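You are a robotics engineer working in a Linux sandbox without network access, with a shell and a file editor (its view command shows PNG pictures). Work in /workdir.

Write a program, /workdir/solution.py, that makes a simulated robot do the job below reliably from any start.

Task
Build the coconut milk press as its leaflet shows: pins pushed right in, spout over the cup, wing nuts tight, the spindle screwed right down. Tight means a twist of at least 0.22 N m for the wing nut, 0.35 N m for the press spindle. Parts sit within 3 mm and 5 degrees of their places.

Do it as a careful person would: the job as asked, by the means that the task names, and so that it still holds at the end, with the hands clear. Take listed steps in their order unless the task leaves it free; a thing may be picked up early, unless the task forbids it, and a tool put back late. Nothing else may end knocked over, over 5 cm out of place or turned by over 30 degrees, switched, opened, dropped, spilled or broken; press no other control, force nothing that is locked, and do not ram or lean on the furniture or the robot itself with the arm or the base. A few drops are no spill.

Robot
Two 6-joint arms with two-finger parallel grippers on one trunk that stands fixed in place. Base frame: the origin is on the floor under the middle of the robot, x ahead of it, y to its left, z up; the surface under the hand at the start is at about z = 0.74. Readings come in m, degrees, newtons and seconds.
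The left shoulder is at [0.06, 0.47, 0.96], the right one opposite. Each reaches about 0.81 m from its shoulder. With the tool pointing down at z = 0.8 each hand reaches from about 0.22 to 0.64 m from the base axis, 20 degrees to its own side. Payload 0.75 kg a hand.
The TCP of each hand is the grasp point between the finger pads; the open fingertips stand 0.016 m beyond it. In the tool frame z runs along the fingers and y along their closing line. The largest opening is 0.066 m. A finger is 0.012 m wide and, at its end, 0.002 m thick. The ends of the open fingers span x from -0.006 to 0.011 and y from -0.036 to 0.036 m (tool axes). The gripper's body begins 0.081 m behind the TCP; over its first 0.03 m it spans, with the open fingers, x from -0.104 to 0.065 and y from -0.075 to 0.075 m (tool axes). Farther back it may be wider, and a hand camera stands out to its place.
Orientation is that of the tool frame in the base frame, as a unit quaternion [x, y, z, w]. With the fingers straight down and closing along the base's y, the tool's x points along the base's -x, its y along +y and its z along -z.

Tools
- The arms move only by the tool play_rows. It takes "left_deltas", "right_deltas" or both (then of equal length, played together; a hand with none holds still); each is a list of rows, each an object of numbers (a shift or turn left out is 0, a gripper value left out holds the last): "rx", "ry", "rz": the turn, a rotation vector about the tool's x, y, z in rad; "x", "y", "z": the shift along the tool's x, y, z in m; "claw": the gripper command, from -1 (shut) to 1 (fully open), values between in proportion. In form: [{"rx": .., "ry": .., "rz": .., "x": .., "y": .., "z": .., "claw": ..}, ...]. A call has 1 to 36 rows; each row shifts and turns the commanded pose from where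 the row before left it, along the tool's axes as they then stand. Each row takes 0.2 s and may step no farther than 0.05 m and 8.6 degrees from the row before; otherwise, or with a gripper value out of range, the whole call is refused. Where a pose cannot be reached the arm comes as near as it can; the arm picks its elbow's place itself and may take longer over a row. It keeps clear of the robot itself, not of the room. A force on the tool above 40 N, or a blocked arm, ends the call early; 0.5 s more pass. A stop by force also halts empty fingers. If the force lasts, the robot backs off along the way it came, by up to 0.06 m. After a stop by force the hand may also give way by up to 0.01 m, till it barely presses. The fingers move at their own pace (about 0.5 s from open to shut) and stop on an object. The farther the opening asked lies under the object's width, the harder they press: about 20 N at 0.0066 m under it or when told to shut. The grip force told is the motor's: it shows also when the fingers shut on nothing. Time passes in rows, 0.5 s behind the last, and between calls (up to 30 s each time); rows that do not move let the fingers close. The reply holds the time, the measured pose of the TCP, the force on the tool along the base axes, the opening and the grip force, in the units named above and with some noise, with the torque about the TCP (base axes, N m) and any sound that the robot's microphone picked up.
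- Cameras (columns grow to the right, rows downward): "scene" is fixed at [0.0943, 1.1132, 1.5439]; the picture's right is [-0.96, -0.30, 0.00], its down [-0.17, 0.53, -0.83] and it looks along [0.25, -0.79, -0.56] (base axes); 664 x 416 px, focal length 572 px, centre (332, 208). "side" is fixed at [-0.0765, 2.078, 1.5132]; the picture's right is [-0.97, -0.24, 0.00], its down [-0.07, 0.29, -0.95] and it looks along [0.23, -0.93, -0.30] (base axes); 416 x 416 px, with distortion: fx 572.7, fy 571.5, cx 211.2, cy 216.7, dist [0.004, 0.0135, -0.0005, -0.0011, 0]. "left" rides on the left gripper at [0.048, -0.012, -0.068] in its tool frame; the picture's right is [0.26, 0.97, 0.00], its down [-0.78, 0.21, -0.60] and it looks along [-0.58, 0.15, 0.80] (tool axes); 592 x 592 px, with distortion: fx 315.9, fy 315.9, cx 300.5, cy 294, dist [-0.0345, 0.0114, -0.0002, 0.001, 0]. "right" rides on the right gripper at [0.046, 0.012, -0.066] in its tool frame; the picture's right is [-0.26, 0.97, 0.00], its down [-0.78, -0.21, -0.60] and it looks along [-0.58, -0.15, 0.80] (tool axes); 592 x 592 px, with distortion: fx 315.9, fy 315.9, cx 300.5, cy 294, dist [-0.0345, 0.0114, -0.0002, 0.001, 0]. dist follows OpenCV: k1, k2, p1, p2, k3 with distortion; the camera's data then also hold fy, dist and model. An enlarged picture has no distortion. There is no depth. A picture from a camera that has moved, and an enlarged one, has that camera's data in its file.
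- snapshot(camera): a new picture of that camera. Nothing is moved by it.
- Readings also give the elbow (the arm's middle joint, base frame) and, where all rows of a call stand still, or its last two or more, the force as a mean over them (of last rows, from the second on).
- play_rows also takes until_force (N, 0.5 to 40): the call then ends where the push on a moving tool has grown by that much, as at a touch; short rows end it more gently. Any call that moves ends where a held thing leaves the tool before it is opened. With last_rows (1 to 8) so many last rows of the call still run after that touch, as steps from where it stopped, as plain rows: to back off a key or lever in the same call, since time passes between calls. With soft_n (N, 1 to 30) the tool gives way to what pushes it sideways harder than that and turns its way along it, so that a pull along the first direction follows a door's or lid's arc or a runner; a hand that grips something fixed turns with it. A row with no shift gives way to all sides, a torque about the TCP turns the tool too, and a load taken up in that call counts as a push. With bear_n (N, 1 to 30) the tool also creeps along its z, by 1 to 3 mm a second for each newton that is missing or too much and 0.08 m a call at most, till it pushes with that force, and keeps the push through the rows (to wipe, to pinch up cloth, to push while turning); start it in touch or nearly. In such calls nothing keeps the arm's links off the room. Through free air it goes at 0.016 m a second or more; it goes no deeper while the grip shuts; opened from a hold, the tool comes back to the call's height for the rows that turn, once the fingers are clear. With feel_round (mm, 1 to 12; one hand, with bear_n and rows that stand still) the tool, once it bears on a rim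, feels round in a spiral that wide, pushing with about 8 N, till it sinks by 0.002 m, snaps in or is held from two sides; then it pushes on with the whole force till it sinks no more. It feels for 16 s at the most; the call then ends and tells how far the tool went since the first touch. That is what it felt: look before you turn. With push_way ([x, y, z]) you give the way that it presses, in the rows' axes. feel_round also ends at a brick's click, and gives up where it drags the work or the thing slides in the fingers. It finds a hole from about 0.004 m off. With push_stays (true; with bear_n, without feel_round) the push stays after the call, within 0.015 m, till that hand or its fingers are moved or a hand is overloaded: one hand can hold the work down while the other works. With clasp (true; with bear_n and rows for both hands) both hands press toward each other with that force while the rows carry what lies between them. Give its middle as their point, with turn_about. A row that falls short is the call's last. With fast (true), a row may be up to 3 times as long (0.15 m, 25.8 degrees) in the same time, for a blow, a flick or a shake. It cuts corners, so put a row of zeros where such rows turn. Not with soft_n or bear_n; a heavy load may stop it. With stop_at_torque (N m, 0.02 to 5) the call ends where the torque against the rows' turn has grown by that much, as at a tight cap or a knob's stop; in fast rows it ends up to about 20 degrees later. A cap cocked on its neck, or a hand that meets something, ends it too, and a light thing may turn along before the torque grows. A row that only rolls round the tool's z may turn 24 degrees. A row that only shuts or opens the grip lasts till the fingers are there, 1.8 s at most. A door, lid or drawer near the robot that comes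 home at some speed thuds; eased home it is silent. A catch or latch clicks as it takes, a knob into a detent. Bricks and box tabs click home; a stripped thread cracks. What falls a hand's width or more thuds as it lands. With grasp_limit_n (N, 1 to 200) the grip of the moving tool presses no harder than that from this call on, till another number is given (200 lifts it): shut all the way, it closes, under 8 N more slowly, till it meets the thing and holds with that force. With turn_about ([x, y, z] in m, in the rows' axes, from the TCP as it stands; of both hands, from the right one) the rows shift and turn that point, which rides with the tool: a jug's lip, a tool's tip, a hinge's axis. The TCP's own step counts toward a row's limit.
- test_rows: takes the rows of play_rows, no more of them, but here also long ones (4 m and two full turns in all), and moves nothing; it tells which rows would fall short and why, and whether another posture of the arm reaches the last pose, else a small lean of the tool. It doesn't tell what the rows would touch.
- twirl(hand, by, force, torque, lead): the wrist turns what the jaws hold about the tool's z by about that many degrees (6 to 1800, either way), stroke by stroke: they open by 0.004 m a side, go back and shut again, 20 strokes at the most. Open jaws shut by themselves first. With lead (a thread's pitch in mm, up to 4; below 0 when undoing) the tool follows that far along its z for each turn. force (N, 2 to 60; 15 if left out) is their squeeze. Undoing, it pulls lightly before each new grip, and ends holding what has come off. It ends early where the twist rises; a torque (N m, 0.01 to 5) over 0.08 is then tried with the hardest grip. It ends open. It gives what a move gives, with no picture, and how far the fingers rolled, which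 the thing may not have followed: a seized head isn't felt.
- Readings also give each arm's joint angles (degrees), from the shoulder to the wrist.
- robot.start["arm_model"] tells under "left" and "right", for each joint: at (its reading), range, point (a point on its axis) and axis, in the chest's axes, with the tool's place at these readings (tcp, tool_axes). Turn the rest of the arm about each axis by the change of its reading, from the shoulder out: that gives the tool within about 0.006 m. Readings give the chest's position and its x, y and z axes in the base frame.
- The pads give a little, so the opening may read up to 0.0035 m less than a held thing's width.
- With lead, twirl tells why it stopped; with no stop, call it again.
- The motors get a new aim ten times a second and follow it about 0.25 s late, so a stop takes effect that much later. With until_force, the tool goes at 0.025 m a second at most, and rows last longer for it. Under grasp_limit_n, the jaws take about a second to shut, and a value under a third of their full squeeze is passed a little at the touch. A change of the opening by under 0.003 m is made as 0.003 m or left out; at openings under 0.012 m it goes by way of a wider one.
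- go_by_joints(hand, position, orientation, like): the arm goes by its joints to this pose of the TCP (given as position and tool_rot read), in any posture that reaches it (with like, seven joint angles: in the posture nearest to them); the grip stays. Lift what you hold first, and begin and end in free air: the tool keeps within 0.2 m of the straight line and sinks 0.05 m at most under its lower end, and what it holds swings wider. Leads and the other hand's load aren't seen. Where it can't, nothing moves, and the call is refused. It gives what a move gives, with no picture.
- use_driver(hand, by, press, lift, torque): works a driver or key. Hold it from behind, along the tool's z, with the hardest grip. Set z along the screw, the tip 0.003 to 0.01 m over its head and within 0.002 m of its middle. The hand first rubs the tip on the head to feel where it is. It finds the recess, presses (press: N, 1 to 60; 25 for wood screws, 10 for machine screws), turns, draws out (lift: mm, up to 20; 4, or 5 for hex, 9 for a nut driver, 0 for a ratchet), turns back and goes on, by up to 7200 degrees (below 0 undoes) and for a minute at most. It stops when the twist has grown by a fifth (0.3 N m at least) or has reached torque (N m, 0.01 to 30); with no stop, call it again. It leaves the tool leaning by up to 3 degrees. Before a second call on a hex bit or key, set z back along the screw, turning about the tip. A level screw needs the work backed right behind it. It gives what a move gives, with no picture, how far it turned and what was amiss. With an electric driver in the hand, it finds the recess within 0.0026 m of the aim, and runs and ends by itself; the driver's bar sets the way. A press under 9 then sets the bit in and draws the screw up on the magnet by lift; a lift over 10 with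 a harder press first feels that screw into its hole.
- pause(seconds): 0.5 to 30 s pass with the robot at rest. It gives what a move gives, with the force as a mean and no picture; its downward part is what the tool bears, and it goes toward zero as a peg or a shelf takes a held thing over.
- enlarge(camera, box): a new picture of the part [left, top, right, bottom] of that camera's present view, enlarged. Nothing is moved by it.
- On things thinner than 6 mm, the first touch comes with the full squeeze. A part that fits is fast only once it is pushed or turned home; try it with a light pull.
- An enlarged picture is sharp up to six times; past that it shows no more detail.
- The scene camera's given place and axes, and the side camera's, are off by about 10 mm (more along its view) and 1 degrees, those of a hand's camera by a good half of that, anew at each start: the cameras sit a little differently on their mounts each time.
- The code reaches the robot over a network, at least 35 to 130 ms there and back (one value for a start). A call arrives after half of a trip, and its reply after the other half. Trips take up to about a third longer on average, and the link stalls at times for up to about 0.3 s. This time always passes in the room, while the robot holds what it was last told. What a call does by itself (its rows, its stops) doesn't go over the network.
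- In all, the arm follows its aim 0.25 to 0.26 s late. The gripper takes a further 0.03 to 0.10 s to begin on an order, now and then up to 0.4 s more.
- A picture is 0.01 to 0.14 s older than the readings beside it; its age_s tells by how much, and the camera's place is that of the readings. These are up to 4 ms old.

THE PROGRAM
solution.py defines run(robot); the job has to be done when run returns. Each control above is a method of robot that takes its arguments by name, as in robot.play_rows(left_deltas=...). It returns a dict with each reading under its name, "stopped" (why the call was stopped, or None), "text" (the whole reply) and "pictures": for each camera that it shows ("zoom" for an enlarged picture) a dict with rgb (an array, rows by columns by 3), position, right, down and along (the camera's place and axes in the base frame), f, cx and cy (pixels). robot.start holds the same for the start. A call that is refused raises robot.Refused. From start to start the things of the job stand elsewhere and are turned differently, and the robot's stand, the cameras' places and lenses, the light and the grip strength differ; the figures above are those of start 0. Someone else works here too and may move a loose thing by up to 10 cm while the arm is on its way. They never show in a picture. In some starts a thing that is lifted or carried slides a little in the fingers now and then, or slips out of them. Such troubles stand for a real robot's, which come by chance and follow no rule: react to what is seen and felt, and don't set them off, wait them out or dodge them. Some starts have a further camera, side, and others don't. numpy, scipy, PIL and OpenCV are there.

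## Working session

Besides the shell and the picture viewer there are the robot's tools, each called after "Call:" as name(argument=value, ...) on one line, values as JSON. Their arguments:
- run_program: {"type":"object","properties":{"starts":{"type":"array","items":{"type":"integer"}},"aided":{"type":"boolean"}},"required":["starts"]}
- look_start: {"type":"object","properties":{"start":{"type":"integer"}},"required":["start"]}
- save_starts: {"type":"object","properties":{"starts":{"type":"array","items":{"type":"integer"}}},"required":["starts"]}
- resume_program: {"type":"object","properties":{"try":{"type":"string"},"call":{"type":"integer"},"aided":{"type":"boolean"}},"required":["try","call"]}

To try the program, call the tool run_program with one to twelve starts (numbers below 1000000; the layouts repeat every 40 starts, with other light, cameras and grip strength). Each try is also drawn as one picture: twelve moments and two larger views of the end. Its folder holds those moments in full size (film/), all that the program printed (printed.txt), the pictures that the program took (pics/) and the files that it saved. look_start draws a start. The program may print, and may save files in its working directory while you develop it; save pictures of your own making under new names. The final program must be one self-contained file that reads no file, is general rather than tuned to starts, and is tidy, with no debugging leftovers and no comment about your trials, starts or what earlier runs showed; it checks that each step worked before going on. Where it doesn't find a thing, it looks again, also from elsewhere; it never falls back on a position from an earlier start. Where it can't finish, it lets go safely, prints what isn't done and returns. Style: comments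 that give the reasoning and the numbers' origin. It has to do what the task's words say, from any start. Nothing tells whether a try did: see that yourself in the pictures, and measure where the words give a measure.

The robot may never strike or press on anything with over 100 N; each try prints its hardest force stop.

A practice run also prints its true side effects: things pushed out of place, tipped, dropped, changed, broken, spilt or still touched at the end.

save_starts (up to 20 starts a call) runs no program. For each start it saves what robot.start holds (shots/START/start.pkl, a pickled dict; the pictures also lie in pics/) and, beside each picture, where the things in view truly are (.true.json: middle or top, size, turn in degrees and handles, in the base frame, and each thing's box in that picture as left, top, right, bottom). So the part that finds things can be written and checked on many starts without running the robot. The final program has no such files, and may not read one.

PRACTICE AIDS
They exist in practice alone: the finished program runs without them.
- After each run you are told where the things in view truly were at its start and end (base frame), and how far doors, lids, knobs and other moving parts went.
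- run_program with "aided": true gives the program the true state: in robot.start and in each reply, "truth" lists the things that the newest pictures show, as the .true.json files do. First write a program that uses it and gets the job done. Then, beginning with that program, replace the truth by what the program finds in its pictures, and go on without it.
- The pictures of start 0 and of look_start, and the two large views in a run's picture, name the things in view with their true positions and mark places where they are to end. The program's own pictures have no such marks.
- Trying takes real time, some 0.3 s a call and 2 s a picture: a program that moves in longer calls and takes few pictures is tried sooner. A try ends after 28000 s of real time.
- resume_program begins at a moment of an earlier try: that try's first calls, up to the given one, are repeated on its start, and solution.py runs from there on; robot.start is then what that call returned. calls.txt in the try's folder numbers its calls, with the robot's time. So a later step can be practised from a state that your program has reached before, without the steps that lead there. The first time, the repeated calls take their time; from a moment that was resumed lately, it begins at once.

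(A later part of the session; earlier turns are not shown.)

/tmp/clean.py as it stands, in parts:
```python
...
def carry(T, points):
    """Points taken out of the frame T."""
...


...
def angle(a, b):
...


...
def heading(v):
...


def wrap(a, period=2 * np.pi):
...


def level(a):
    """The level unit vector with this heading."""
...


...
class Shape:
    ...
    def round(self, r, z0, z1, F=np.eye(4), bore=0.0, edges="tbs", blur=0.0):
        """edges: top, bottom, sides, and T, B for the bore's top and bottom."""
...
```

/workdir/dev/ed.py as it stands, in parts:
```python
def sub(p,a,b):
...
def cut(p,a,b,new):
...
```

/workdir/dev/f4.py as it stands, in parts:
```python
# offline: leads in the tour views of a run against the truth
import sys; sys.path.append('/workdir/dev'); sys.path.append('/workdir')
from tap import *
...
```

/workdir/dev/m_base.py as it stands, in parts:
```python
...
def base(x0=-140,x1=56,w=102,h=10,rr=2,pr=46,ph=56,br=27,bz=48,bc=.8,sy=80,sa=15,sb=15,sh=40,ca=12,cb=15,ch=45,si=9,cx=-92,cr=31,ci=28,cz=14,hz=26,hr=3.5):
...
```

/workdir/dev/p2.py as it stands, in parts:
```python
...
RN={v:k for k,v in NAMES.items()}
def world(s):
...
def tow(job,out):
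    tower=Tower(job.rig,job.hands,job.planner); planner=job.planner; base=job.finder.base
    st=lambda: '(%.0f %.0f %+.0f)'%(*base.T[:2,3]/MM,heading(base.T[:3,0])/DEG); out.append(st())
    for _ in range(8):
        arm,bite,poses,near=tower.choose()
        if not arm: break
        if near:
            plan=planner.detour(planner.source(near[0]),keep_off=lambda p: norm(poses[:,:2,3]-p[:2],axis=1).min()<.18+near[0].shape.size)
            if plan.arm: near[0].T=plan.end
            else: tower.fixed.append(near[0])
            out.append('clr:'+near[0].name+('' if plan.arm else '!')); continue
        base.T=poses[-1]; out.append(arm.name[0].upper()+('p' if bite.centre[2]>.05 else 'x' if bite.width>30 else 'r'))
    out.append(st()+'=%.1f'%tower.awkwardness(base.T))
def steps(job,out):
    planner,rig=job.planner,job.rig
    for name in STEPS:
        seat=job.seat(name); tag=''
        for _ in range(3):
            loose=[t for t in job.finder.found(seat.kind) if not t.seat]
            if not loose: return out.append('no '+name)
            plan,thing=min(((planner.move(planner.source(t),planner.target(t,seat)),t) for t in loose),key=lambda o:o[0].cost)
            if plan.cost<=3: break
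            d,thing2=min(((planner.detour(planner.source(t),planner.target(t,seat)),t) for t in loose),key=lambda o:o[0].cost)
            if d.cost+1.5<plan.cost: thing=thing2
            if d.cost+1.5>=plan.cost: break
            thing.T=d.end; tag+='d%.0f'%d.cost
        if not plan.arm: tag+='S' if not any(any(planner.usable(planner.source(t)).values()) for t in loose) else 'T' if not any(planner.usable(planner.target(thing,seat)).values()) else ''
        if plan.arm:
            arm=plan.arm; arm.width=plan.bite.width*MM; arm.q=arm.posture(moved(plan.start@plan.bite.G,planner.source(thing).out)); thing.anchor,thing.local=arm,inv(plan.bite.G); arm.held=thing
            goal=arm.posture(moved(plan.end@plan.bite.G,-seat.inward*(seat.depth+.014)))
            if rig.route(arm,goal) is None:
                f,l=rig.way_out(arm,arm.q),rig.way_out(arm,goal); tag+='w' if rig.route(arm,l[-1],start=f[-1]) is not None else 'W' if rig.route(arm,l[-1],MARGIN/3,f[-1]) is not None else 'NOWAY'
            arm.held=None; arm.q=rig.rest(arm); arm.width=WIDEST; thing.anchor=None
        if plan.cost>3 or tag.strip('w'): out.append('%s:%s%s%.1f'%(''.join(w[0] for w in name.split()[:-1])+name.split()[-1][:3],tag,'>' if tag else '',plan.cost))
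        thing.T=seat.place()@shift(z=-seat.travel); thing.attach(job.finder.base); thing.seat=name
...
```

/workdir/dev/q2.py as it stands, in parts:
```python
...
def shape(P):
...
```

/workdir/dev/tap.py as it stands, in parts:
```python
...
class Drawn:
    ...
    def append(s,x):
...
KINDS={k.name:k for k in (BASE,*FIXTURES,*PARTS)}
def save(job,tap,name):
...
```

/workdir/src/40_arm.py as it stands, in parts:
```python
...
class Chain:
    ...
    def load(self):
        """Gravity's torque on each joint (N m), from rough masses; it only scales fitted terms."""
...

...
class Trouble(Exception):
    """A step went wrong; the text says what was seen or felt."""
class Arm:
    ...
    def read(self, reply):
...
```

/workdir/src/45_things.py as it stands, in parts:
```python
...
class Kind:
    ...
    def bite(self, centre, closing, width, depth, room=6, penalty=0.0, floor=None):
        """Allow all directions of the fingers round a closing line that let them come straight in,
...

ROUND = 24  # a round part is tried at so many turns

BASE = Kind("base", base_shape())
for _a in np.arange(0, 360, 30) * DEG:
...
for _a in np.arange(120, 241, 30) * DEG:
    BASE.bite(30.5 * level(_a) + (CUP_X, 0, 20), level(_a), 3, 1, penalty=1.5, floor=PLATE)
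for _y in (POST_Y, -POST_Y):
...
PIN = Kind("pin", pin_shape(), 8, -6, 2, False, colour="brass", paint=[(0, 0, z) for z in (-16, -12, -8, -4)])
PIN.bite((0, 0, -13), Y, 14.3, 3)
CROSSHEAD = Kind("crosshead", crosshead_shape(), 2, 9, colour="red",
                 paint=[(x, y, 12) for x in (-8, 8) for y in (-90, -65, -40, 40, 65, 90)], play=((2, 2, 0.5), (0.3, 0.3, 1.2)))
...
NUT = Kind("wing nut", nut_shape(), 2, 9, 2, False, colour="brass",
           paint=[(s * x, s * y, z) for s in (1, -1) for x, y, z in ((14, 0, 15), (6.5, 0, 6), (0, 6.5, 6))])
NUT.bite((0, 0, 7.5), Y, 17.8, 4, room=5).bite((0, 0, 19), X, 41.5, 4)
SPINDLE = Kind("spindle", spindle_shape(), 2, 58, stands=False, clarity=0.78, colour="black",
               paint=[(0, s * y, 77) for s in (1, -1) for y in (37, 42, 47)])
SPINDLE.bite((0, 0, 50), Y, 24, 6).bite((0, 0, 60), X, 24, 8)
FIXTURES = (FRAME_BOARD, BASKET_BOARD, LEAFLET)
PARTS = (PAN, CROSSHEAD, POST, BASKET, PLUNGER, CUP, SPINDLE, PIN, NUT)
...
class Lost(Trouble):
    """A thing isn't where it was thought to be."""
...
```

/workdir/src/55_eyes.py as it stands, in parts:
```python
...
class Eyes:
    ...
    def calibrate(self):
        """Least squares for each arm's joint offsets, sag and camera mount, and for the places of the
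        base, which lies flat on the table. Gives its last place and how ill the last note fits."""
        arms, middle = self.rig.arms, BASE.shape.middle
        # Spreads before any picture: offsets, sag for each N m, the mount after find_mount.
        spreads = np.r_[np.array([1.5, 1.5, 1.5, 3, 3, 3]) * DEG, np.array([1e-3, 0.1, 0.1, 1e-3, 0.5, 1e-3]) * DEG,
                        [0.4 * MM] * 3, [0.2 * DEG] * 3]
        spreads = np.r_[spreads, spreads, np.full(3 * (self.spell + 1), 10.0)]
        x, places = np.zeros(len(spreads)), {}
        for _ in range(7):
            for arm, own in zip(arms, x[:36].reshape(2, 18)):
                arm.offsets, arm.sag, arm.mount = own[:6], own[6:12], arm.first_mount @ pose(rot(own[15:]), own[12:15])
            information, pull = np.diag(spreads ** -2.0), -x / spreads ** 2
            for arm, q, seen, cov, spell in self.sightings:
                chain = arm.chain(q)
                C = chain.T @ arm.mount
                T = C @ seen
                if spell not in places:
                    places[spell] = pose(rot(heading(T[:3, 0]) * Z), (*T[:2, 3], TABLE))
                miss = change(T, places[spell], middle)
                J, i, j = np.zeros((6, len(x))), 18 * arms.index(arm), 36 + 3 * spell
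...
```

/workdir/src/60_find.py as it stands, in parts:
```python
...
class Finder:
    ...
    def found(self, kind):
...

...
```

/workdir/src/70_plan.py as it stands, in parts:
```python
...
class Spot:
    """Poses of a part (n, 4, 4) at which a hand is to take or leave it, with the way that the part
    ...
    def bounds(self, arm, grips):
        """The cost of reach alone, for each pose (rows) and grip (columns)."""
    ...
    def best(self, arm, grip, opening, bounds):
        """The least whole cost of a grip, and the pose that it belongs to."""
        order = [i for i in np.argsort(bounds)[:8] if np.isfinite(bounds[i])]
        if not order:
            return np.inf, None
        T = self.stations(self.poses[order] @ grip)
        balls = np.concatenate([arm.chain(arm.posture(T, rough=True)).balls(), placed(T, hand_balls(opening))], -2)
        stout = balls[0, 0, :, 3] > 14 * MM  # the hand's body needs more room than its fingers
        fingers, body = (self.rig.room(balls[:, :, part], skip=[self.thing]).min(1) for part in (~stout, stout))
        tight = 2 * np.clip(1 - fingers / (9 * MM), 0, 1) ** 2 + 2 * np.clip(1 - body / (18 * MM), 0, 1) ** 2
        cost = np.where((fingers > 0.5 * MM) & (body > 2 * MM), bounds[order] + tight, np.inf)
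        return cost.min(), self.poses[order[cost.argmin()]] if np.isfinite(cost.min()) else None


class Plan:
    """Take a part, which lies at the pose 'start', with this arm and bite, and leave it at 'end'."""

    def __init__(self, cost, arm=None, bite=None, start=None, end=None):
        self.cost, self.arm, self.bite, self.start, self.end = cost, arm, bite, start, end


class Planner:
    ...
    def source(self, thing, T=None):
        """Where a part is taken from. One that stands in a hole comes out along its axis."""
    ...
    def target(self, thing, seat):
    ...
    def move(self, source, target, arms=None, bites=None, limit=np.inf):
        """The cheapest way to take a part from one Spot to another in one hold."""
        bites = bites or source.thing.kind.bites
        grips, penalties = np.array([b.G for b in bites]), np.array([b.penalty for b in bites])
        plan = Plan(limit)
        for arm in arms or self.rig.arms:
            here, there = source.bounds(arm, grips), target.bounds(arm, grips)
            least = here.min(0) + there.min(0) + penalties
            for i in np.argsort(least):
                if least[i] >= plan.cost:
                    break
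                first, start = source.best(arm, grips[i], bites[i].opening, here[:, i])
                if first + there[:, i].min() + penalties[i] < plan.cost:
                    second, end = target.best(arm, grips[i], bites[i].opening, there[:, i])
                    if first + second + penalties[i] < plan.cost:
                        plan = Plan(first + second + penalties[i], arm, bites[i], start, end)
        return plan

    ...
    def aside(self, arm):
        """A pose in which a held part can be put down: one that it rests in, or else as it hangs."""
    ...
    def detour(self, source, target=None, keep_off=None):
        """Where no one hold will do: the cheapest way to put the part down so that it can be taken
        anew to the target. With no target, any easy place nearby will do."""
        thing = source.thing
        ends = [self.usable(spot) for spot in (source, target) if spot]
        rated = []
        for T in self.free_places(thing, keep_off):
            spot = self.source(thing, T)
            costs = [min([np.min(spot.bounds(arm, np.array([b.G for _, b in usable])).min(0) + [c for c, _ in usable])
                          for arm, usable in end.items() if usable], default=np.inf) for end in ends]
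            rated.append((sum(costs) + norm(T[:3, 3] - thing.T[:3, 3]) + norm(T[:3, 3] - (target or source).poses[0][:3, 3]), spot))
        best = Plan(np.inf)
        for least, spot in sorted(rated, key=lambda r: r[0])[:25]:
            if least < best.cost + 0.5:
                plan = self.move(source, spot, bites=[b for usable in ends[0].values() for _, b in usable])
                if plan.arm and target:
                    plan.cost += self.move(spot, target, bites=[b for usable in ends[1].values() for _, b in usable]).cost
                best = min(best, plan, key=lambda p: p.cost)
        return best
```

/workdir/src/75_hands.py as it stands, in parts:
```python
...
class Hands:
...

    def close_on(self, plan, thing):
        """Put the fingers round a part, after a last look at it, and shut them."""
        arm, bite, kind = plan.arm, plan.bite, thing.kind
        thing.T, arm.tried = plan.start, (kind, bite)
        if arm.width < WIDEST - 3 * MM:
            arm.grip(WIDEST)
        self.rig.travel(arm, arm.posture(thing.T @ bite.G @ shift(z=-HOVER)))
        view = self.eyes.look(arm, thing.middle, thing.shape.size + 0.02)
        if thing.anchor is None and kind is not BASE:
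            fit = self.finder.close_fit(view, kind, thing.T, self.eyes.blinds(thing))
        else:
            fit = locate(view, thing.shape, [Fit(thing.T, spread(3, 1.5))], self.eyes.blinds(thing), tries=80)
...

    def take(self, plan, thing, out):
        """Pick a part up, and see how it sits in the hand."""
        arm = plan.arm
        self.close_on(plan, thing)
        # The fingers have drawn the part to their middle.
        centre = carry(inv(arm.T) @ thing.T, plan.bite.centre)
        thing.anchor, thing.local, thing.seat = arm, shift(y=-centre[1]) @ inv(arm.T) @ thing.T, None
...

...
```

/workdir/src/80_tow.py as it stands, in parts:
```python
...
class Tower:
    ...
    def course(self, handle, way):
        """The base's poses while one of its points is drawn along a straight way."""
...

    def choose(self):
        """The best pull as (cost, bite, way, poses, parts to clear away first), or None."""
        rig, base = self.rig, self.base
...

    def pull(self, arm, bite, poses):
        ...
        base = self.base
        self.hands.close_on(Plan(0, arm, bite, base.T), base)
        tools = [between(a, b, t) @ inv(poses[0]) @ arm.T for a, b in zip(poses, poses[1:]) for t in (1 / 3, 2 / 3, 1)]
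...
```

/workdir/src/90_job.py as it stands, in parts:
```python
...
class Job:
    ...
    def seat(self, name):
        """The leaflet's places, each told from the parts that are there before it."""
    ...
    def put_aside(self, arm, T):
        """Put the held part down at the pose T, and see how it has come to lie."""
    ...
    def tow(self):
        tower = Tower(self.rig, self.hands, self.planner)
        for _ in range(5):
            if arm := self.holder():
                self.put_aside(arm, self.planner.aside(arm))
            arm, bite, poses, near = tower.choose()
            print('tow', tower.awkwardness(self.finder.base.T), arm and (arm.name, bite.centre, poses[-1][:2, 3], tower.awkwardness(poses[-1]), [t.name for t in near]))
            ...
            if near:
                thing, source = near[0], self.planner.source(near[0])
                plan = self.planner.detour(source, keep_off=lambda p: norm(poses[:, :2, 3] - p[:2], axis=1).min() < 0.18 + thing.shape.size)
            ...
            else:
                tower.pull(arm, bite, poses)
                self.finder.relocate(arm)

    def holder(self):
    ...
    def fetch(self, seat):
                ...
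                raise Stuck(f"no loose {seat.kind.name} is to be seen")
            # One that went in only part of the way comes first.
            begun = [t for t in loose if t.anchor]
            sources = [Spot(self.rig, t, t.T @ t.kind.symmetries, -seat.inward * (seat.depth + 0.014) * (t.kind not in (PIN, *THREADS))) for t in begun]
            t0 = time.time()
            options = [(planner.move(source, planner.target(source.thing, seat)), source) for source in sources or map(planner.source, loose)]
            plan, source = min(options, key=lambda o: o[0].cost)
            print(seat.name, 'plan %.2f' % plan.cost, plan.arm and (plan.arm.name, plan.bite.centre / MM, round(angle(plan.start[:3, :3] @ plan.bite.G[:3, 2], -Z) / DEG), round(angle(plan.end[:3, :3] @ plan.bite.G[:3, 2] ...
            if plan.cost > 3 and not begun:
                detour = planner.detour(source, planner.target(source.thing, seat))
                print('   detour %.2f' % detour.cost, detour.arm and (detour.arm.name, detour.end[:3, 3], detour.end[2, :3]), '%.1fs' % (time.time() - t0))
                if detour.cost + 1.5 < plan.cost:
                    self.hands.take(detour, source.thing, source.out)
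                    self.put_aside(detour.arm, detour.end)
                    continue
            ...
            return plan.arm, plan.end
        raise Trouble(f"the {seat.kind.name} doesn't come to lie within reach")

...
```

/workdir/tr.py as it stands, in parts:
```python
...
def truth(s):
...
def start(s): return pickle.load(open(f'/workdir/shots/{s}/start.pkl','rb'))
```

```bash
cd /workdir; cat tr.py; export OMP_NUM_THREADS=1 OPENBLAS_NUM_THREADS=1; cat > dev/p5.py <<'E'
from p2 import *
for s in range(40):
    job=world(s); fb=job.finder.found(FRAME_BOARD)[0]
    out=[]
    for t in truth(s):
        if t['name'] in RN and KINDS[RN[t['name']]] in (NUT,PIN,SPINDLE):
            c=carry(inv(fb.T),t['centre'])/MM
            out.append('%s(%.0f,%.0f z%.0f-%.0f t%.0f y%.0f)'%(RN[t['name']][:3],c[0],c[1],(t['foot_top_z'][0]-TABLE)/MM,(t['foot_top_z'][1]-TABLE)/MM,t['tilt'],wrap(t['yaw']*DEG-heading(fb.T[:3,0]),np.pi)/DEG))
    print(s,(fb.T[:2,3]).round(2),round(heading(fb.T[:3,0])/DEG),*out)
E
cd dev; python p5.py
```

```text
import json,glob,pickle,numpy as np
def truth(s):
    out=[]
    for f in sorted(glob.glob(f'/workdir/shots/{s}/pics/*.true.json')):
        for t in json.load(open(f))['things']:
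            if not any(o['name']==t['name'] and o['centre']==t['centre'] for o in out): out.append(t)
    return out
def start(s): return pickle.load(open(f'/workdir/shots/{s}/start.pkl','rb'))
0 [ 0.47 -0.22] 0 pin(-160,155 z0-14 t0 y-26) pin(-155,-4 z8-22 t0 y-42) win(-183,-72 z0-17 t90 y81) win(-112,-88 z8-25 t90 y-48) spi(-9,-136 z-5-35 t94 y40)
1 [ 0.48 -0.24] 3 pin(-121,132 z8-22 t0 y-47) pin(-104,17 z8-22 t0 y-49) win(-180,-171 z0-17 t90 y-37) win(-70,-85 z8-25 t90 y-22) spi(58,-143 z-19-49 t79 y-48)
2 [ 0.42 -0.3 ] 2 pin(-130,131 z8-22 t0 y-18) pin(-85,13 z8-22 t0 y-53) win(-135,-118 z8-25 t90 y-85) win(-61,-86 z8-25 t90 y20) spi(124,-91 z8-32 t90 y-69)
3 [ 0.46 -0.26] 5 pin(-64,69 z8-22 t0 y-2) pin(-109,-9 z8-22 t0 y-75) win(-120,-119 z8-25 t90 y73) win(-38,-101 z8-25 t90 y72) spi(145,-146 z-5-29 t90 y-59)
4 [ 0.49 -0.22] 3 pin(-169,120 z0-14 t0 y-45) pin(-122,-3 z8-22 t0 y19) win(-157,-126 z-3-20 t90 y53) win(-59,-112 z8-25 t90 y-33) spi(85,-60 z10-96 t0 y-90)
5 [ 0.46 -0.34] -15 pin(-144,105 z8-22 t0 y-7) pin(-95,24 z8-22 t0 y90) win(-127,-88 z8-25 t90 y14) win(-47,-102 z8-25 t90 y8) spi(171,-104 z-18-47 t80 y39)
6 [ 0.49 -0.22] 1 pin(-174,5 z0-14 t90 y64) pin(-95,-23 z8-22 t0 y-73) win(-134,-95 z8-25 t90 y-10) win(-18,-167 z0-17 t90 y-76) spi(99,-131 z8-32 t90 y-4)
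7 [ 0.42 -0.22] 0 pin(-94,85 z8-22 t0 y-90) pin(-94,25 z8-22 t0 y-90) win(-138,-32 z8-25 t90 y-15) win(-58,-152 z0-17 t90 y-41) spi(135,-98 z8-32 t90 y-16)
8 [ 0.47 -0.32] 8 pin(-144,115 z0-38 t30 y89) pin(-94,25 z8-22 t0 y-90) win(-143,-5 z8-25 t90 y-4) win(-61,-23 z8-25 t90 y-41) spi(88,-96 z8-32 t90 y79)
9 [ 0.48 -0.28] -3 pin(-175,88 z-3-17 t135 y2) pin(-129,-2 z8-22 t0 y1) win(-105,-162 z0-17 t90 y41) win(-69,-39 z8-25 t90 y-40) spi(124,-80 z8-32 t90 y-13)
10 [ 0.48 -0.35] 2 pin(-75,68 z8-22 t0 y7) pin(-98,-4 z8-22 t0 y64) win(-129,-170 z0-17 t90 y-42) win(-55,-69 z8-31 t0 y-90) spi(132,-122 z-7-51 t105 y36)
11 [ 0.49 -0.24] -1 pin(-163,81 z-3-17 t135 y26) pin(-152,-8 z0-22 t8 y48) win(-124,-135 z-2-20 t90 y-80) win(-92,-196 z0-17 t90 y-53) spi(92,-131 z-5-36 t95 y-12)
12 [ 0.47 -0.25] 3 pin(-126,73 z8-22 t0 y-13) pin(-148,-23 z8-22 t0 y63) win(-165,-164 z0-17 t90 y-3) win(-81,-137 z-2-20 t90 y78) spi(132,-124 z8-32 t90 y34)
13 [ 0.47 -0.23] 1 pin(-125,51 z8-22 t0 y-31) pin(-96,-11 z8-22 t0 y69) win(-114,-138 z-5-21 t122 y38) win(20,-139 z0-17 t90 y-31) spi(130,-64 z8-32 t90 y36)
14 [ 0.52 -0.32] 0 pin(-134,91 z8-22 t0 y-55) pin(-125,-2 z8-22 t0 y-32) win(-167,-90 z0-17 t90 y-82) win(-41,-147 z0-17 t90 y-56) spi(143,-112 z8-32 t90 y34)
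15 [ 0.46 -0.27] 1 pin(-137,176 z0-14 t0 y-60) pin(-118,34 z8-22 t0 y33) win(-148,-44 z8-25 t90 y-48) win(-87,-40 z8-25 t90 y8) spi(84,-60 z10-96 t0 y-90)
16 [ 0.45 -0.18] 4 pin(-112,131 z0-20 t7 y18) pin(-115,10 z8-22 t0 y80) win(-159,-74 z-3-20 t90 y-44) win(-38,-87 z8-25 t90 y89) spi(78,-95 z8-32 t90 y47)
17 [ 0.48 -0.21] 3 pin(-182,68 z0-14 t0 y-22) pin(-163,5 z-6-27 t22 y65) win(-102,-133 z-10-35 t68 y61) win(-41,-168 z0-17 t90 y-75) spi(176,-58 z-17-45 t81 y-46)
18 [ 0.52 -0.32] 6 pin(-90,59 z8-22 t0 y78) pin(-69,-2 z8-22 t0 y-48) win(-172,-3 z-9-37 t46 y-57) win(-21,-133 z-6-32 t103 y60) spi(121,-59 z8-32 t90 y-10)
19 [ 0.54 -0.29] -7 pin(-93,128 z8-22 t0 y-50) pin(-79,12 z8-22 t0 y2) win(-132,-31 z8-25 t90 y-58) win(-55,-70 z8-31 t0 y-90) spi(130,-66 z8-32 t90 y4)
20 [ 0.47 -0.21] 5 pin(-94,86 z8-22 t0 y-90) pin(-62,-50 z8-22 t0 y53) win(-141,-68 z8-25 t90 y12) win(-49,-142 z-2-19 t90 y-76) spi(149,-113 z4-36 t90 y-56)
21 [ 0.46 -0.28] -5 pin(-145,58 z0-39 t32 y-81) pin(-95,25 z8-22 t0 y90) win(-90,-141 z0-17 t90 y39) win(63,-109 z8-25 t90 y14) spi(159,-77 z-5-35 t94 y-52)
22 [ 0.45 -0.31] -2 pin(-136,60 z8-22 t0 y-67) pin(-94,25 z8-22 t0 y-90) win(-142,-33 z8-25 t90 y-12) win(-77,-21 z8-25 t90 y87) spi(112,-88 z8-32 t90 y-64)
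23 [ 0.43 -0.3 ] 6 pin(-129,152 z0-14 t90 y-26) pin(-69,96 z8-22 t0 y21) win(-128,-82 z8-25 t90 y59) win(-49,-39 z8-25 t90 y-73) spi(119,-125 z7-32 t90 y-52)
24 [ 0.47 -0.32] 0 pin(-125,82 z8-22 t0 y60) pin(-94,-17 z8-22 t0 y89) win(-101,-137 z-2-19 t90 y16) win(-83,-91 z8-25 t90 y19) spi(108,-129 z-1-32 t95 y-5)
25 [ 0.47 -0.26] 0 pin(-127,102 z8-22 t0 y36) pin(-151,-9 z8-22 t0 y23) win(-164,-152 z0-17 t90 y28) win(-94,-172 z0-17 t90 y-46) spi(124,-116 z8-32 t90 y-79)
26 [ 0.52 -0.26] 0 pin(-180,77 z0-14 t0 y19) pin(-68,-6 z8-22 t0 y-71) win(-103,-149 z0-17 t90 y3) win(-15,-155 z0-17 t90 y-74) spi(125,-105 z8-32 t90 y-39)
27 [ 0.47 -0.14] 0 pin(-74,132 z0-14 t0 y83) pin(-91,-14 z8-22 t0 y-34) win(-124,-136 z-4-24 t136 y-16) win(19,-136 z-5-23 t134 y8) spi(128,-96 z8-32 t90 y-87)
28 [ 0.46 -0.22] 1 pin(-161,112 z0-19 t6 y57) pin(-135,-11 z8-22 t0 y57) win(-170,-143 z0-17 t90 y-12) win(-80,-139 z-5-22 t125 y6) spi(93,-106 z8-32 t90 y-76)
29 [ 0.47 -0.26] 0 pin(-129,80 z8-22 t0 y-7) pin(-124,9 z8-22 t0 y-5) win(-127,-96 z8-25 t90 y42) win(-46,-40 z8-25 t90 y5) spi(168,-129 z-6-30 t89 y10)
30 [ 0.46 -0.26] 1 pin(-89,158 z-3-17 t135 y-82) pin(-120,0 z8-22 t0 y0) win(-109,-70 z8-31 t0 y-90) win(-74,-163 z0-17 t90 y-35) spi(164,-58 z-6-30 t89 y3)
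31 [ 0.47 -0.2 ] 4 pin(-104,125 z8-22 t0 y-4) pin(-128,3 z8-22 t0 y56) win(-136,-94 z8-25 t90 y-55) win(-47,-141 z-2-19 t90 y72) spi(139,-120 z8-32 t90 y65)
32 [ 0.48 -0.15] -3 pin(-170,99 z0-14 t0 y-40) pin(-167,30 z0-18 t4 y-45) win(-183,-110 z0-17 t90 y-82) win(-65,-140 z0-17 t90 y-37) spi(101,-117 z4-36 t90 y-79)
33 [ 0.46 -0.21] -2 pin(-96,109 z8-22 t0 y-45) pin(-68,-11 z8-22 t0 y-47) win(-135,-141 z0-23 t0 y-4) win(-22,-178 z0-17 t90 y-45) spi(99,-27 z8-32 t90 y68)
34 [ 0.47 -0.27] 6 pin(-75,113 z8-22 t0 y60) pin(-56,39 z8-22 t0 y51) win(-156,-44 z-6-33 t103 y-30) win(-42,-133 z-3-20 t90 y-46) spi(171,-83 z-6-30 t89 y-14)
35 [ 0.44 -0.29] -3 pin(-156,68 z0-20 t7 y-58) pin(-71,10 z8-22 t0 y-79) win(-96,-87 z8-25 t90 y17) win(-38,-189 z0-17 t90 y63) spi(180,-42 z-6-30 t89 y18)
36 [ 0.49 -0.26] 0 pin(-158,66 z0-14 t0 y0) pin(-95,25 z8-22 t0 y-90) win(-122,-92 z8-25 t90 y-90) win(-56,-169 z0-17 t90 y75) spi(90,-96 z8-32 t90 y-73)
37 [ 0.48 -0.26] 4 pin(-63,146 z0-14 t0 y61) pin(-95,25 z8-22 t0 y90) win(-141,-62 z8-25 t90 y-72) win(-9,-123 z8-25 t90 y16) spi(168,-79 z-6-30 t89 y-9)
38 [ 0.51 -0.21] 2 pin(-74,134 z8-22 t0 y-8) pin(-120,-14 z8-22 t0 y-24) win(-165,-80 z-2-19 t90 y61) win(-50,-49 z8-25 t90 y-18) spi(132,-112 z8-32 t90 y27)
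39 [ 0.45 -0.28] -12 pin(-142,115 z8-22 t0 y24) pin(-94,26 z8-22 t0 y-90) win(-140,-128 z0-19 t83 y0) win(-69,-58 z8-25 t90 y54) spi(150,-28 z-6-47 t102 y-82)
```

```bash
cd /workdir/dev; export OMP_NUM_THREADS=1 OPENBLAS_NUM_THREADS=1; cat ed.py; cat > /tmp/e1.py <<'E'
import sys; sys.path.append('/workdir/dev')
from ed import *
sub('45_things.py','''PIN.bite((0, 0, -13), Y, 14.3, 3)
''','''PIN.bite((0, 0, -13), Y, 14.3, 3).bite((0, 0, 5.9), Z, 50.6, 3, room=5, penalty=ROUGH)
''')
sub('45_things.py','''NUT.bite((0, 0, 7.5), Y, 17.8, 4, room=5).bite((0, 0, 19), X, 41.5, 4)
''','''NUT.bite((0, 0, 7.5), Y, 17.8, 4, room=5).bite((0, 0, 19), X, 41.5, 4)
NUT.bite((0, 0, 6.65), Z, 13.3, 0, room=4, penalty=ROUGH).bite((0, 0, 2), X, 18.1, 2, room=4, penalty=ROUGH)
''')
sub('45_things.py','''SPINDLE.bite((0, 0, 50), Y, 24, 6).bite((0, 0, 60), X, 24, 8)
''','''SPINDLE.bite((0, 0, 50), Y, 24, 6).bite((0, 0, 60), X, 24, 8).bite((0, 0, 33), Y, 15.8, 3, room=4, penalty=ROUGH)
for _a in np.array([60, 75, 90, 105, 120]) * DEG:
    SPINDLE.bite((0, 0, 55), level(_a), 24, 2.5, room=4, penalty=0.7)
''')
sub('45_things.py','''ROUND = 24  # a round part is tried at so many turns
''','''ROUND = 24  # a round part is tried at so many turns
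ROUGH = 1.5  # the penalty of holds that only serve to get a part out of an awkward spot
''')
sub('45_things.py','(CUP_X, 0, 20), level(_a), 3, 1, penalty=1.5,','(CUP_X, 0, 20), level(_a), 3, 1, penalty=ROUGH,')
E
python /tmp/e1.py; python - <<'E'
from tap import *
import collections
for k in (PIN,NUT,SPINDLE): print(k.name,collections.Counter((tuple((b.centre/MM).round(1)),b.width,tuple(np.abs(b.G[:3,1]).round(2))) for b in k.bites))
E
(python p4.py "range(0,20)" > /tmp/p4a.txt & python p4.py "range(20,40)" > /tmp/p4b.txt; wait); cat /tmp/p4a.txt /tmp/p4b.txt
```

```text
def sub(p,a,b):
    p='/workdir/src/'+p; s=open(p).read(); assert s.count(a)==1,(p,a,s.count(a)); open(p,'w').write(s.replace(a,b))
def cut(p,a,b,new):
    p='/workdir/src/'+p; s=open(p).read(); i=s.index(a); j=s.index(b,i) if b else len(s); open(p,'w').write(s[:i]+new+s[j:])
pin Counter({((np.float64(0.0), np.float64(0.0), np.float64(-13.0)), 14.3, (np.float64(0.0), np.float64(1.0), np.float64(0.0))): 72, ((np.float64(0.0), np.float64(0.0), np.float64(5.9)), 50.6, (np.float64(0.0), np.float64(0.0), np.float64(1.0))): 72})
wing nut Counter({((np.float64(0.0), np.float64(0.0), np.float64(7.5)), 17.8, (np.float64(0.0), np.float64(1.0), np.float64(0.0))): 72, ((np.float64(0.0), np.float64(0.0), np.float64(19.0)), 41.5, (np.float64(1.0), np.float64(0.0), np.float64(0.0))): 72, ((np.float64(0.0), np.float64(0.0), np.float64(6.6)), 13.3, (np.float64(0.0), np.float64(0.0), np.float64(1.0))): 12, ((np.float64(0.0), np.float64(0.0), np.float64(2.0)), 18.1, (np.float64(1.0), np.float64(0.0), np.float64(0.0))): 6})
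spindle Counter({((np.float64(0.0), np.float64(0.0), np.float64(55.0)), 24, (np.float64(0.26), np.float64(0.97), np.float64(0.0))): 84, ((np.float64(0.0), np.float64(0.0), np.float64(55.0)), 24, (np.float64(0.5), np.float64(0.87), np.float64(0.0))): 68, ((np.float64(0.0), np.float64(0.0), np.float64(60.0)), 24, (np.float64(1.0), np.float64(0.0), np.float64(0.0))): 54, ((np.float64(0.0), np.float64(0.0), np.float64(50.0)), 24, (np.float64(0.0), np.float64(1.0), np.float64(0.0))): 50, ((np.float64(0.0), np.float64(0.0), np.float64(55.0)), 24, (np.float64(0.0), np.float64(1.0), np.float64(0.0))): 50, ((np.float64(0.0), np.float64(0.0), np.float64(33.0)), 15.8, (np.float64(0.0), np.float64(1.0), np.float64(0.0))): 14})
18 spindle [ 0.65 -0.37  0.76] up [1.   0.08 0.  ] tops [0.74 0.75] [ 0.  0. 55.] [(-8.8, 'frame board'), (14.7, 'post')]
19 spindle [ 0.66 -0.37  0.76] up [1.   0.08 0.  ] tops [0.74 0.75] [ 0.  0. 55.] [(-1.4, 'frame board'), (14.0, 'base')]
2 240
23 pin [ 0.29 -0.16  0.75] up [ 0. -1.  0.] tops [0.74] [  0.   0. -13.] [(0.1, 'frame board'), (2.0, 'base')]
27 pin [ 0.39 -0.01  0.75] up [ 0. -1.  0.] tops [0.74] [0.  0.  5.9] [(0.1, 'frame board'), (1.3, 'base')]
30 spindle [ 0.63 -0.31  0.75] up [1.   0.08 0.02] tops [0.74 0.75] [ 0.  0. 55.] [(-0.3, 'frame board'), (7.7, 'base')]
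33 spindle [ 0.56 -0.24  0.76] up [1.   0.08 0.  ] tops [0.74 0.75] [ 0.  0. 55.] [(-6.8, 'frame board'), (-1.4, 'post')]
37 spindle [ 0.66 -0.32  0.75] up [1.   0.08 0.02] tops [0.74 0.75] [ 0.  0. 55.] [(-0.3, 'frame board'), (7.7, 'base')]
5 240
```

```bash
cd /workdir; export OMP_NUM_THREADS=1 OPENBLAS_NUM_THREADS=1; python - <<'E'
import json,glob
from PIL import Image,ImageDraw
ims=[]
for s in (18,19,33,30,37,8,22,36):
    best=None
    for f in glob.glob(f'shots/{s}/pics/*.true.json'):
        for t in json.load(open(f))['things']:
            if 'spindle' in t['name']:
                b=t['box']; a=(b[2]-b[0])*(b[3]-b[1])
                if not best or a>best[0]: best=(a,f,b)
    a,f,b=best; im=Image.open(f.replace('.true.json','.png')); c=((b[0]+b[2])/2,(b[1]+b[3])/2); r=max(b[2]-b[0],b[3]-b[1])*0.9
    im=im.crop((int(c[0]-r),int(c[1]-r),int(c[0]+r),int(c[1]+r))).resize((300,300),Image.BICUBIC); ImageDraw.Draw(im).text((3,3),str(s)+f[-16:-10],fill='red'); ims.append(im)
M=Image.new('RGB',(1200,600))
for i,im in enumerate(ims): M.paste(im,(i%4*300,i//4*300))
M.save('v/o3.png')
E
```

```text
Traceback (most recent call last):
  File "<stdin>", line 9, in <module>
KeyError: 'box'
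```

View /workdir/v/o3.png

```text
The path /workdir/v/o3.png does not exist. Please provide a valid path.
```

```bash
cd /workdir; export OMP_NUM_THREADS=1 OPENBLAS_NUM_THREADS=1; python - <<'E'
import json,glob
from PIL import Image,ImageDraw
ims=[]
for s in (18,19,33,30,37,8,22,36):
    best=None
    for f in glob.glob(f'shots/{s}/pics/*.true.json'):
        for t in json.load(open(f))['things']:
            if 'spindle' in t['name']:
                k=[k for k in t if 'box' in k or 'pic' in k or 'pix' in k][0]
                b=t[k]; a=(b[2]-b[0])*(b[3]-b[1])
                if not best or a>best[0]: best=(a,f,b)
    a,f,b=best; im=Image.open(f.replace('.true.json','.png')); c=((b[0]+b[2])/2,(b[1]+b[3])/2); r=max(b[2]-b[0],b[3]-b[1])*0.9
    im=im.crop((int(c[0]-r),int(c[1]-r),int(c[0]+r),int(c[1]+r))).resize((300,300),Image.BICUBIC); ImageDraw.Draw(im).text((3,3),str(s)+f[-16:-10],fill='red'); ims.append(im)
M=Image.new('RGB',(1200,600))
for i,im in enumerate(ims): M.paste(im,(i%4*300,i//4*300))
M.save('v/o3.png')
E
```

```text
Traceback (most recent call last):
  File "<stdin>", line 9, in <module>
IndexError: list index out of range
```

View /workdir/v/o3.png

```text
The path /workdir/v/o3.png does not exist. Please provide a valid path.
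```

```bash
cd /workdir; python -c "
import json;d=json.load(open('shots/18/pics/000_right.true.json'));print([t for t in d['things'] if 'spindle' in t['name']] or d['things'][0])"; ls shots/18/pics
```

```text
[{'name': 'press spindle', 'centre': [0.648, -0.369, 0.76], 'size': [0.11, 0.024, 0.086], 'yaw': -4.0, 'tilt': 90, 'foot_top_z': [0.748, 0.772], 'box': [237, 335, 306, 392]}]
000_left.json
000_left.png
000_left.true.json
000_right.json
000_right.png
000_right.true.json
000_scene.json
000_scene.png
000_scene.true.json
000_side.json
000_side.png
000_side.true.json
```

```bash
cd /workdir; export OMP_NUM_THREADS=1 OPENBLAS_NUM_THREADS=1; python - <<'E'
import json,glob
from PIL import Image,ImageDraw
ims=[]
for s in (18,19,33,30,37,8,22,36):
    best=None
    for f in glob.glob(f'shots/{s}/pics/*.true.json'):
        for t in json.load(open(f))['things']:
            if 'spindle' in t['name'] and 'box' in t:
                b=t['box']; a=(b[2]-b[0])*(b[3]-b[1])
                if not best or a>best[0]: best=(a,f,b)
    if not best: continue
    a,f,b=best; im=Image.open(f.replace('.true.json','.png')); c=((b[0]+b[2])/2,(b[1]+b[3])/2); r=max(b[2]-b[0],b[3]-b[1])*0.9
    im=im.crop((int(c[0]-r),int(c[1]-r),int(c[0]+r),int(c[1]+r))).resize((300,300),Image.BICUBIC); ImageDraw.Draw(im).text((3,3),str(s)+f[-16:-10],fill='red'); ims.append(im)
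M=Image.new('RGB',(1200,600))
for i,im in enumerate(ims): M.paste(im,(i%4*300,i//4*300))
M.save('v/o3.png')
E
```

```text
(no output)
```

View /workdir/v/o3.png

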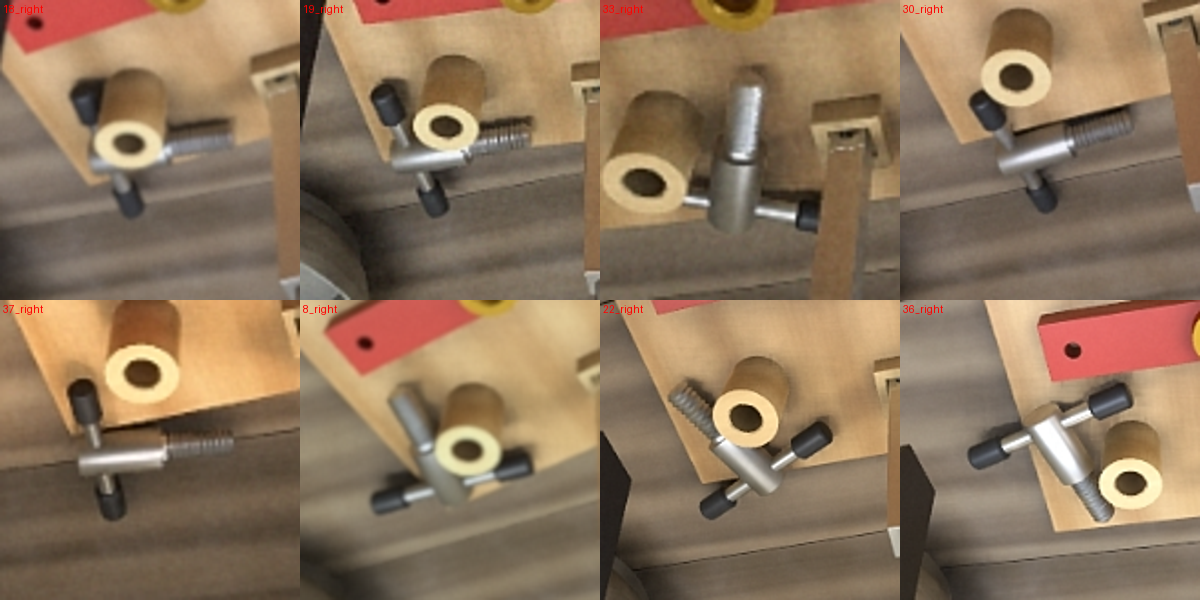

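```bash
cd /workdir/dev; export OMP_NUM_THREADS=1 OPENBLAS_NUM_THREADS=1; cat > /tmp/e1.py <<'E'
import sys; sys.path.append('/workdir/dev')
from ed import *
sub('45_things.py','''PIN.bite((0, 0, -13), Y, 14.3, 3).bite((0, 0, 5.9), Z, 50.6, 3, room=5, penalty=ROUGH)
''','''PIN.bite((0, 0, -13), Y, 14.3, 3).bite((0, 0, -13), Y, 14.3, 1.5, room=3.5, penalty=0.9)
PIN.bite((0, 0, 5.9), Z, 50.6, 2, room=5, penalty=ROUGH)
''')
sub('45_things.py','''SPINDLE.bite((0, 0, 50), Y, 24, 6).bite((0, 0, 60), X, 24, 8).bite((0, 0, 33), Y, 15.8, 3, room=4, penalty=ROUGH)
''','''SPINDLE.bite((0, 0, 50), Y, 24, 6).bite((0, 0, 60), X, 24, 8)
SPINDLE.bite((0, 22.5, 77), Z, 10, 3, room=5, penalty=ROUGH).bite((0, 40, 77), Z, 15.8, 3, room=5, penalty=2 * ROUGH)
''')
sub('70_plan.py','''        cost = np.where((fingers > 0.5 * MM) & (body > 2 * MM), bounds[order] + tight, np.inf)
''','''        tight += 4 * (fingers < 0.5 * MM)  # the soft arm lets a finger graze, but that is the last resort
        cost = np.where((fingers > -2 * MM) & (body > 2 * MM), bounds[order] + tight, np.inf)
''')
E
python /tmp/e1.py; python - <<'E'
from tap import *
import collections
for k in (PIN,NUT,SPINDLE): print(k.name,[(list(map(float,a)),b) for a,b in collections.Counter((*(b.centre/MM).round(1),b.width) for b in k.bites).items()])
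E
(python p4.py "range(0,20)" > /tmp/p4a.txt & python p4.py "range(20,40)" > /tmp/p4b.txt; wait); cat /tmp/p4a.txt /tmp/p4b.txt
```

```text
pin [([0.0, 0.0, -13.0, 14.3], 144), ([0.0, 0.0, 5.9, 50.6], 72)]
wing nut [([0.0, 0.0, 7.5, 17.8], 72), ([0.0, 0.0, 19.0, 41.5], 72), ([0.0, 0.0, 6.6, 13.3], 12), ([0.0, 0.0, 2.0, 18.1], 6)]
spindle [([0.0, 0.0, 50.0, 24.0], 50), ([0.0, 0.0, 60.0, 24.0], 54), ([0.0, 22.5, 77.0, 10.0], 18), ([0.0, 40.0, 77.0, 15.8], 50), ([0.0, 0.0, 55.0, 24.0], 202)]
0 240
0 240
```

```bash
cd /workdir/dev; export OMP_NUM_THREADS=1 OPENBLAS_NUM_THREADS=1; cat > /tmp/e1.py <<'E'
import sys; sys.path.append('/workdir/dev')
from ed import *
sub('70_plan.py','''    """Take a part, which lies at the pose 'start', with this arm and bite, and leave it at 'end'."""

    def __init__(self, cost, arm=None, bite=None, start=None, end=None):
        self.cost, self.arm, self.bite, self.start, self.end = cost, arm, bite, start, end
''','''    """Take a part from a Spot, where it has the pose 'start', with this arm and bite, and leave it at 'end'."""

    def __init__(self, cost, source=None, arm=None, bite=None, start=None, end=None):
        self.cost, self.source, self.arm, self.bite, self.start, self.end = cost, source, arm, bite, start, end


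def cheapest(plans):
    return min(plans, key=lambda plan: plan.cost)
''')
sub('70_plan.py','''Plan(first + second + penalties[i], arm, bites[i], start, end)''','''Plan(first + second + penalties[i], source, arm, bites[i], start, end)''')
sub('70_plan.py','''                best = min(best, plan, key=lambda p: p.cost)
        return best
''','''                best = cheapest([best, plan])
        return best

    def toward(self, seat, things):
        """The next move that brings one of these parts toward a seat, and whether it ends there."""
        sources = [self.source(thing) for thing in things]
        direct = cheapest(self.move(source, self.target(source.thing, seat)) for source in sources)
        if direct.cost > 3:
            detour = cheapest(self.detour(source, self.target(source.thing, seat)) for source in sources)
            if detour.cost + 1.5 < direct.cost:
                return detour, False
        if direct.arm:
            return direct, True
        return cheapest(self.detour(source) for source in sources), False
''')
sub('75_hands.py','''    def close_on(self, plan, thing):
        """Put the fingers round a part, after a last look at it, and shut them."""
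        arm, bite, kind = plan.arm, plan.bite, thing.kind
''','''    def close_on(self, plan):
        """Put the fingers round a part, after a last look at it, and shut them."""
        arm, bite, thing, kind = plan.arm, plan.bite, plan.source.thing, plan.source.thing.kind
''')
sub('75_hands.py','''    def take(self, plan, thing, out):
        """Pick a part up, and see how it sits in the hand."""
        arm = plan.arm
        self.close_on(plan, thing)
''','''    def take(self, plan):
        """Pick a part up, and see how it sits in the hand."""
        arm, thing, out = plan.arm, plan.source.thing, plan.source.out
        self.close_on(plan)
''')
sub('80_tow.py','''self.hands.close_on(Plan(0, arm, bite, base.T), base)''','''self.hands.close_on(Plan(0, Spot(self.rig, base, base.T[None]), arm, bite, base.T))''')
sub('80_tow.py','''    def choose(self):
''','''    def clearing(self, thing, poses):
        """The plan that puts a part down well off the base's course."""
        low, high = (corner + sign * (thing.shape.size + 0.045) for corner, sign in zip(TOPS[BASE], (-1, 1)))

        def on_course(point):
            local = np.array([carry(inv(T), point)[:2] for T in poses])
            return ((local > low) & (local < high)).all(1).any()

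        return self.planner.detour(self.planner.source(thing), keep_off=on_course)

    def choose(self):
''')
cut('90_job.py','''                thing, source = near[0], self.planner.source(near[0])''','''            else:
                tower.pull''','''                plan = tower.clearing(near[0], poses)
                if not plan.arm:
                    tower.fixed.append(near[0])
                    continue
                self.hands.take(plan)
                self.put_aside(plan.arm, plan.end)
''')
sub('90_job.py','''        for _ in range(5):
            if arm := self.holder():
                self.put_aside(arm, self.planner.aside(arm))
            arm, bite, poses''','''        for _ in range(7):
            if arm := self.holder():
                self.put_aside(arm, self.planner.aside(arm))
            arm, bite, poses''')
cut('90_job.py','''            # One that went in only part of the way comes first.''','''        raise Trouble(f"the {seat.kind.name} doesn't come''','''            # One that went in only part of the way comes first.
            out = -seat.inward * (seat.depth + 0.014) * (seat.kind not in (PIN, *THREADS))
            again = [planner.move(Spot(self.rig, t, t.T @ t.kind.symmetries, out), planner.target(t, seat)) for t in loose if t.anchor]
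            t0 = time.time()
            plan, final = (again[0], True) if again and again[0].arm else planner.toward(seat, loose)
            print(seat.name, 'plan %.2f' % plan.cost, final, plan.arm and (plan.arm.name, plan.bite.centre / MM, plan.bite.width, round(angle(plan.start[:3, :3] @ plan.bite.G[:3, 2], -Z) / DEG), round(angle(plan.end[:3, :3] @ plan.bite.G[:3, 2], -Z) / DEG), plan.end[:3, 3]), '%.1fs' % (time.time() - t0))
            if not plan.arm:  # perhaps it lies otherwise than it seemed
                raise Lost(loose[0])
            self.hands.take(plan)
            if final:
                return plan.arm, plan.end
            self.put_aside(plan.arm, plan.end)
''')
s=open('/workdir/dev/p2.py').read()
i=s.index("            plan=planner.detour(planner.source(near[0])"); j=s.index("\n",i)
s=s[:i]+"            plan=tower.clearing(near[0],poses)"+s[j:]
i=s.index("            plan,thing=min(((planner.move"); j=s.index("        if not plan.arm: tag+=")
s=s[:i]+"""            plan,final=planner.toward(seat,loose); thing=plan.source.thing if plan.arm else loose[0]
            if final or not plan.arm: break
            thing.T=plan.end; tag+='d%.0f'%plan.cost
        if not final: plan=Plan(np.inf)
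"""+s[j:]
open('/workdir/dev/p2.py','w').write(s)
E
python /tmp/e1.py; grep -n "\.take(\|close_on(\|Plan(" ../src/*.py tap.py | grep -v "gauge.take"; (timeout 560 python p2.py ts "[16,27,32,0,1,2,3,4,6,7,8,9,10,11,12]" > /tmp/p2a.txt 2>&1 & timeout 560 python p2.py ts "[18,19,33,30,37,13,14,15,17,20,21,22,23,24]" > /tmp/p2b.txt 2>&1; wait); cat /tmp/p2a.txt /tmp/p2b.txt
```

```text
../src/55_eyes.py:234:            self.take(self.eyes.watch(arms, self.point, radius, 0.22 + radius, 35, [a, b],
../src/70_plan.py:103:        plan = Plan(limit)
../src/70_plan.py:114:                        plan = Plan(first + second + penalties[i], source, arm, bites[i], start, end)
../src/70_plan.py:175:        best = Plan(np.inf)
../src/75_hands.py:14:    def close_on(self, plan):
../src/75_hands.py:51:        self.close_on(plan)
../src/80_tow.py:92:        self.hands.close_on(Plan(0, Spot(self.rig, base, base.T[None]), arm, bite, base.T))
../src/90_job.py:91:                self.hands.take(plan)
../src/90_job.py:122:            self.hands.take(plan)
tap.py:88:    g.take(v); L=inv(job.part('crosshead').T)@thing.T; t=tru(tap,thing.name,thing.middle)
16 (520 156 +4) clr:pin Lp Lr (386 61 +1)=5.0 lnut:3.5 rnut:6.7 32s
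27 (503 146 +0) clr:pin Lr (393 107 +10)=13.4 lpin:d3>2.2 cro:inf lnut:d9>7.2 rnut:d15>7.4 spi:d2w>1.3 72s
32 (516 116 +0) clr:pin Lp Lx (387 102 -3)=12.2 lpin:d3>1.7 rpin:3.9 lnut:d8>6.7 rnut:6.9 57s
0 (534 68 -7) clr:pin Lp (386 49 -1)=3.0 lpin:d4w>2.6 38s
1 (501 29 -1) Lr (396 38 -4)=3.3 lpin:d4>1.9 rpin:3.6 50s
2 (449 -36 -2) Rp (385 37 +4)=2.0 lpin:d5w>3.2 49s
3 (541 6 +2) Lp (391 -22 +4)=2.6 lpin:d4>3.0 rpin:d3>1.5 49s
4 (511 61 -18) clr:pin Lp (385 27 +2)=1.8 lpin:d4>2.5 rnut:6.3 41s
6 (527 89 +7) Lp (393 28 +9)=3.1 lpin:w>5.1 31s
7 (464 54 -3) Lp (389 27 +0)=2.1 lpin:d4>2.2 36s
8 (493 -22 +2) Rp (388 -22 +2)=2.2 lpin:3.8 33s
9 (533 2 -4) Lr (387 34 +5)=2.1 lpin:w>6.4 38s
18 (557 -47 -9) Rr (411 -26 +1)=5.2 lpin:3.7 rnut:6.2 spi:4.2 37s
19 (562 17 +3) Lr (427 21 -2)=8.6 lpin:d3>1.7 spi:4.5 38s
33 (507 77 +7) clr:pin Lp (387 40 -4)=2.3 lpin:d4>1.9 spi:3.2 40s
30 (531 14 -1) clr:plunger Lp Lx (387 28 +2)=1.9 lpin:d5>3.8 rpin:d5>1.6 61s
37 (509 23 +0) Lp (389 23 +0)=2.2 lpin:d4>2.5 rpin:8.1 spi:3.1 46s
13 (527 83 +2) Lp (391 25 -1)=2.4 lpin:d4>2.4 lnut:d11>9.0 rnut:d8>6.2 49s
14 (541 -48 -22) Rr (420 -33 +1)=7.4 lpin:3.6 rnut:6.2 36s
15 (536 13 +7) clr:pin Lp (386 26 +4)=2.0 lpin:w>6.2 41s
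17 (486 62 +4) Lr (385 44 -5)=2.6 lpin:d4>3.6 rpin:3.4 61s
20 (531 60 -9) Lp (391 24 +8)=2.8 lpin:w>4.7 rnut:d8>6.2 spi:d2>1.2 46s
21 (494 -2 -13) Lr (388 -28 +3)=2.1 lpin:3.1 32s
22 (523 -24 +11) Rp (389 -26 +9)=2.6 19s
23 (438 3 +10) Lr (389 27 -1)=2.2 lpin:8.5 rpin:d5>1.6 41s
```

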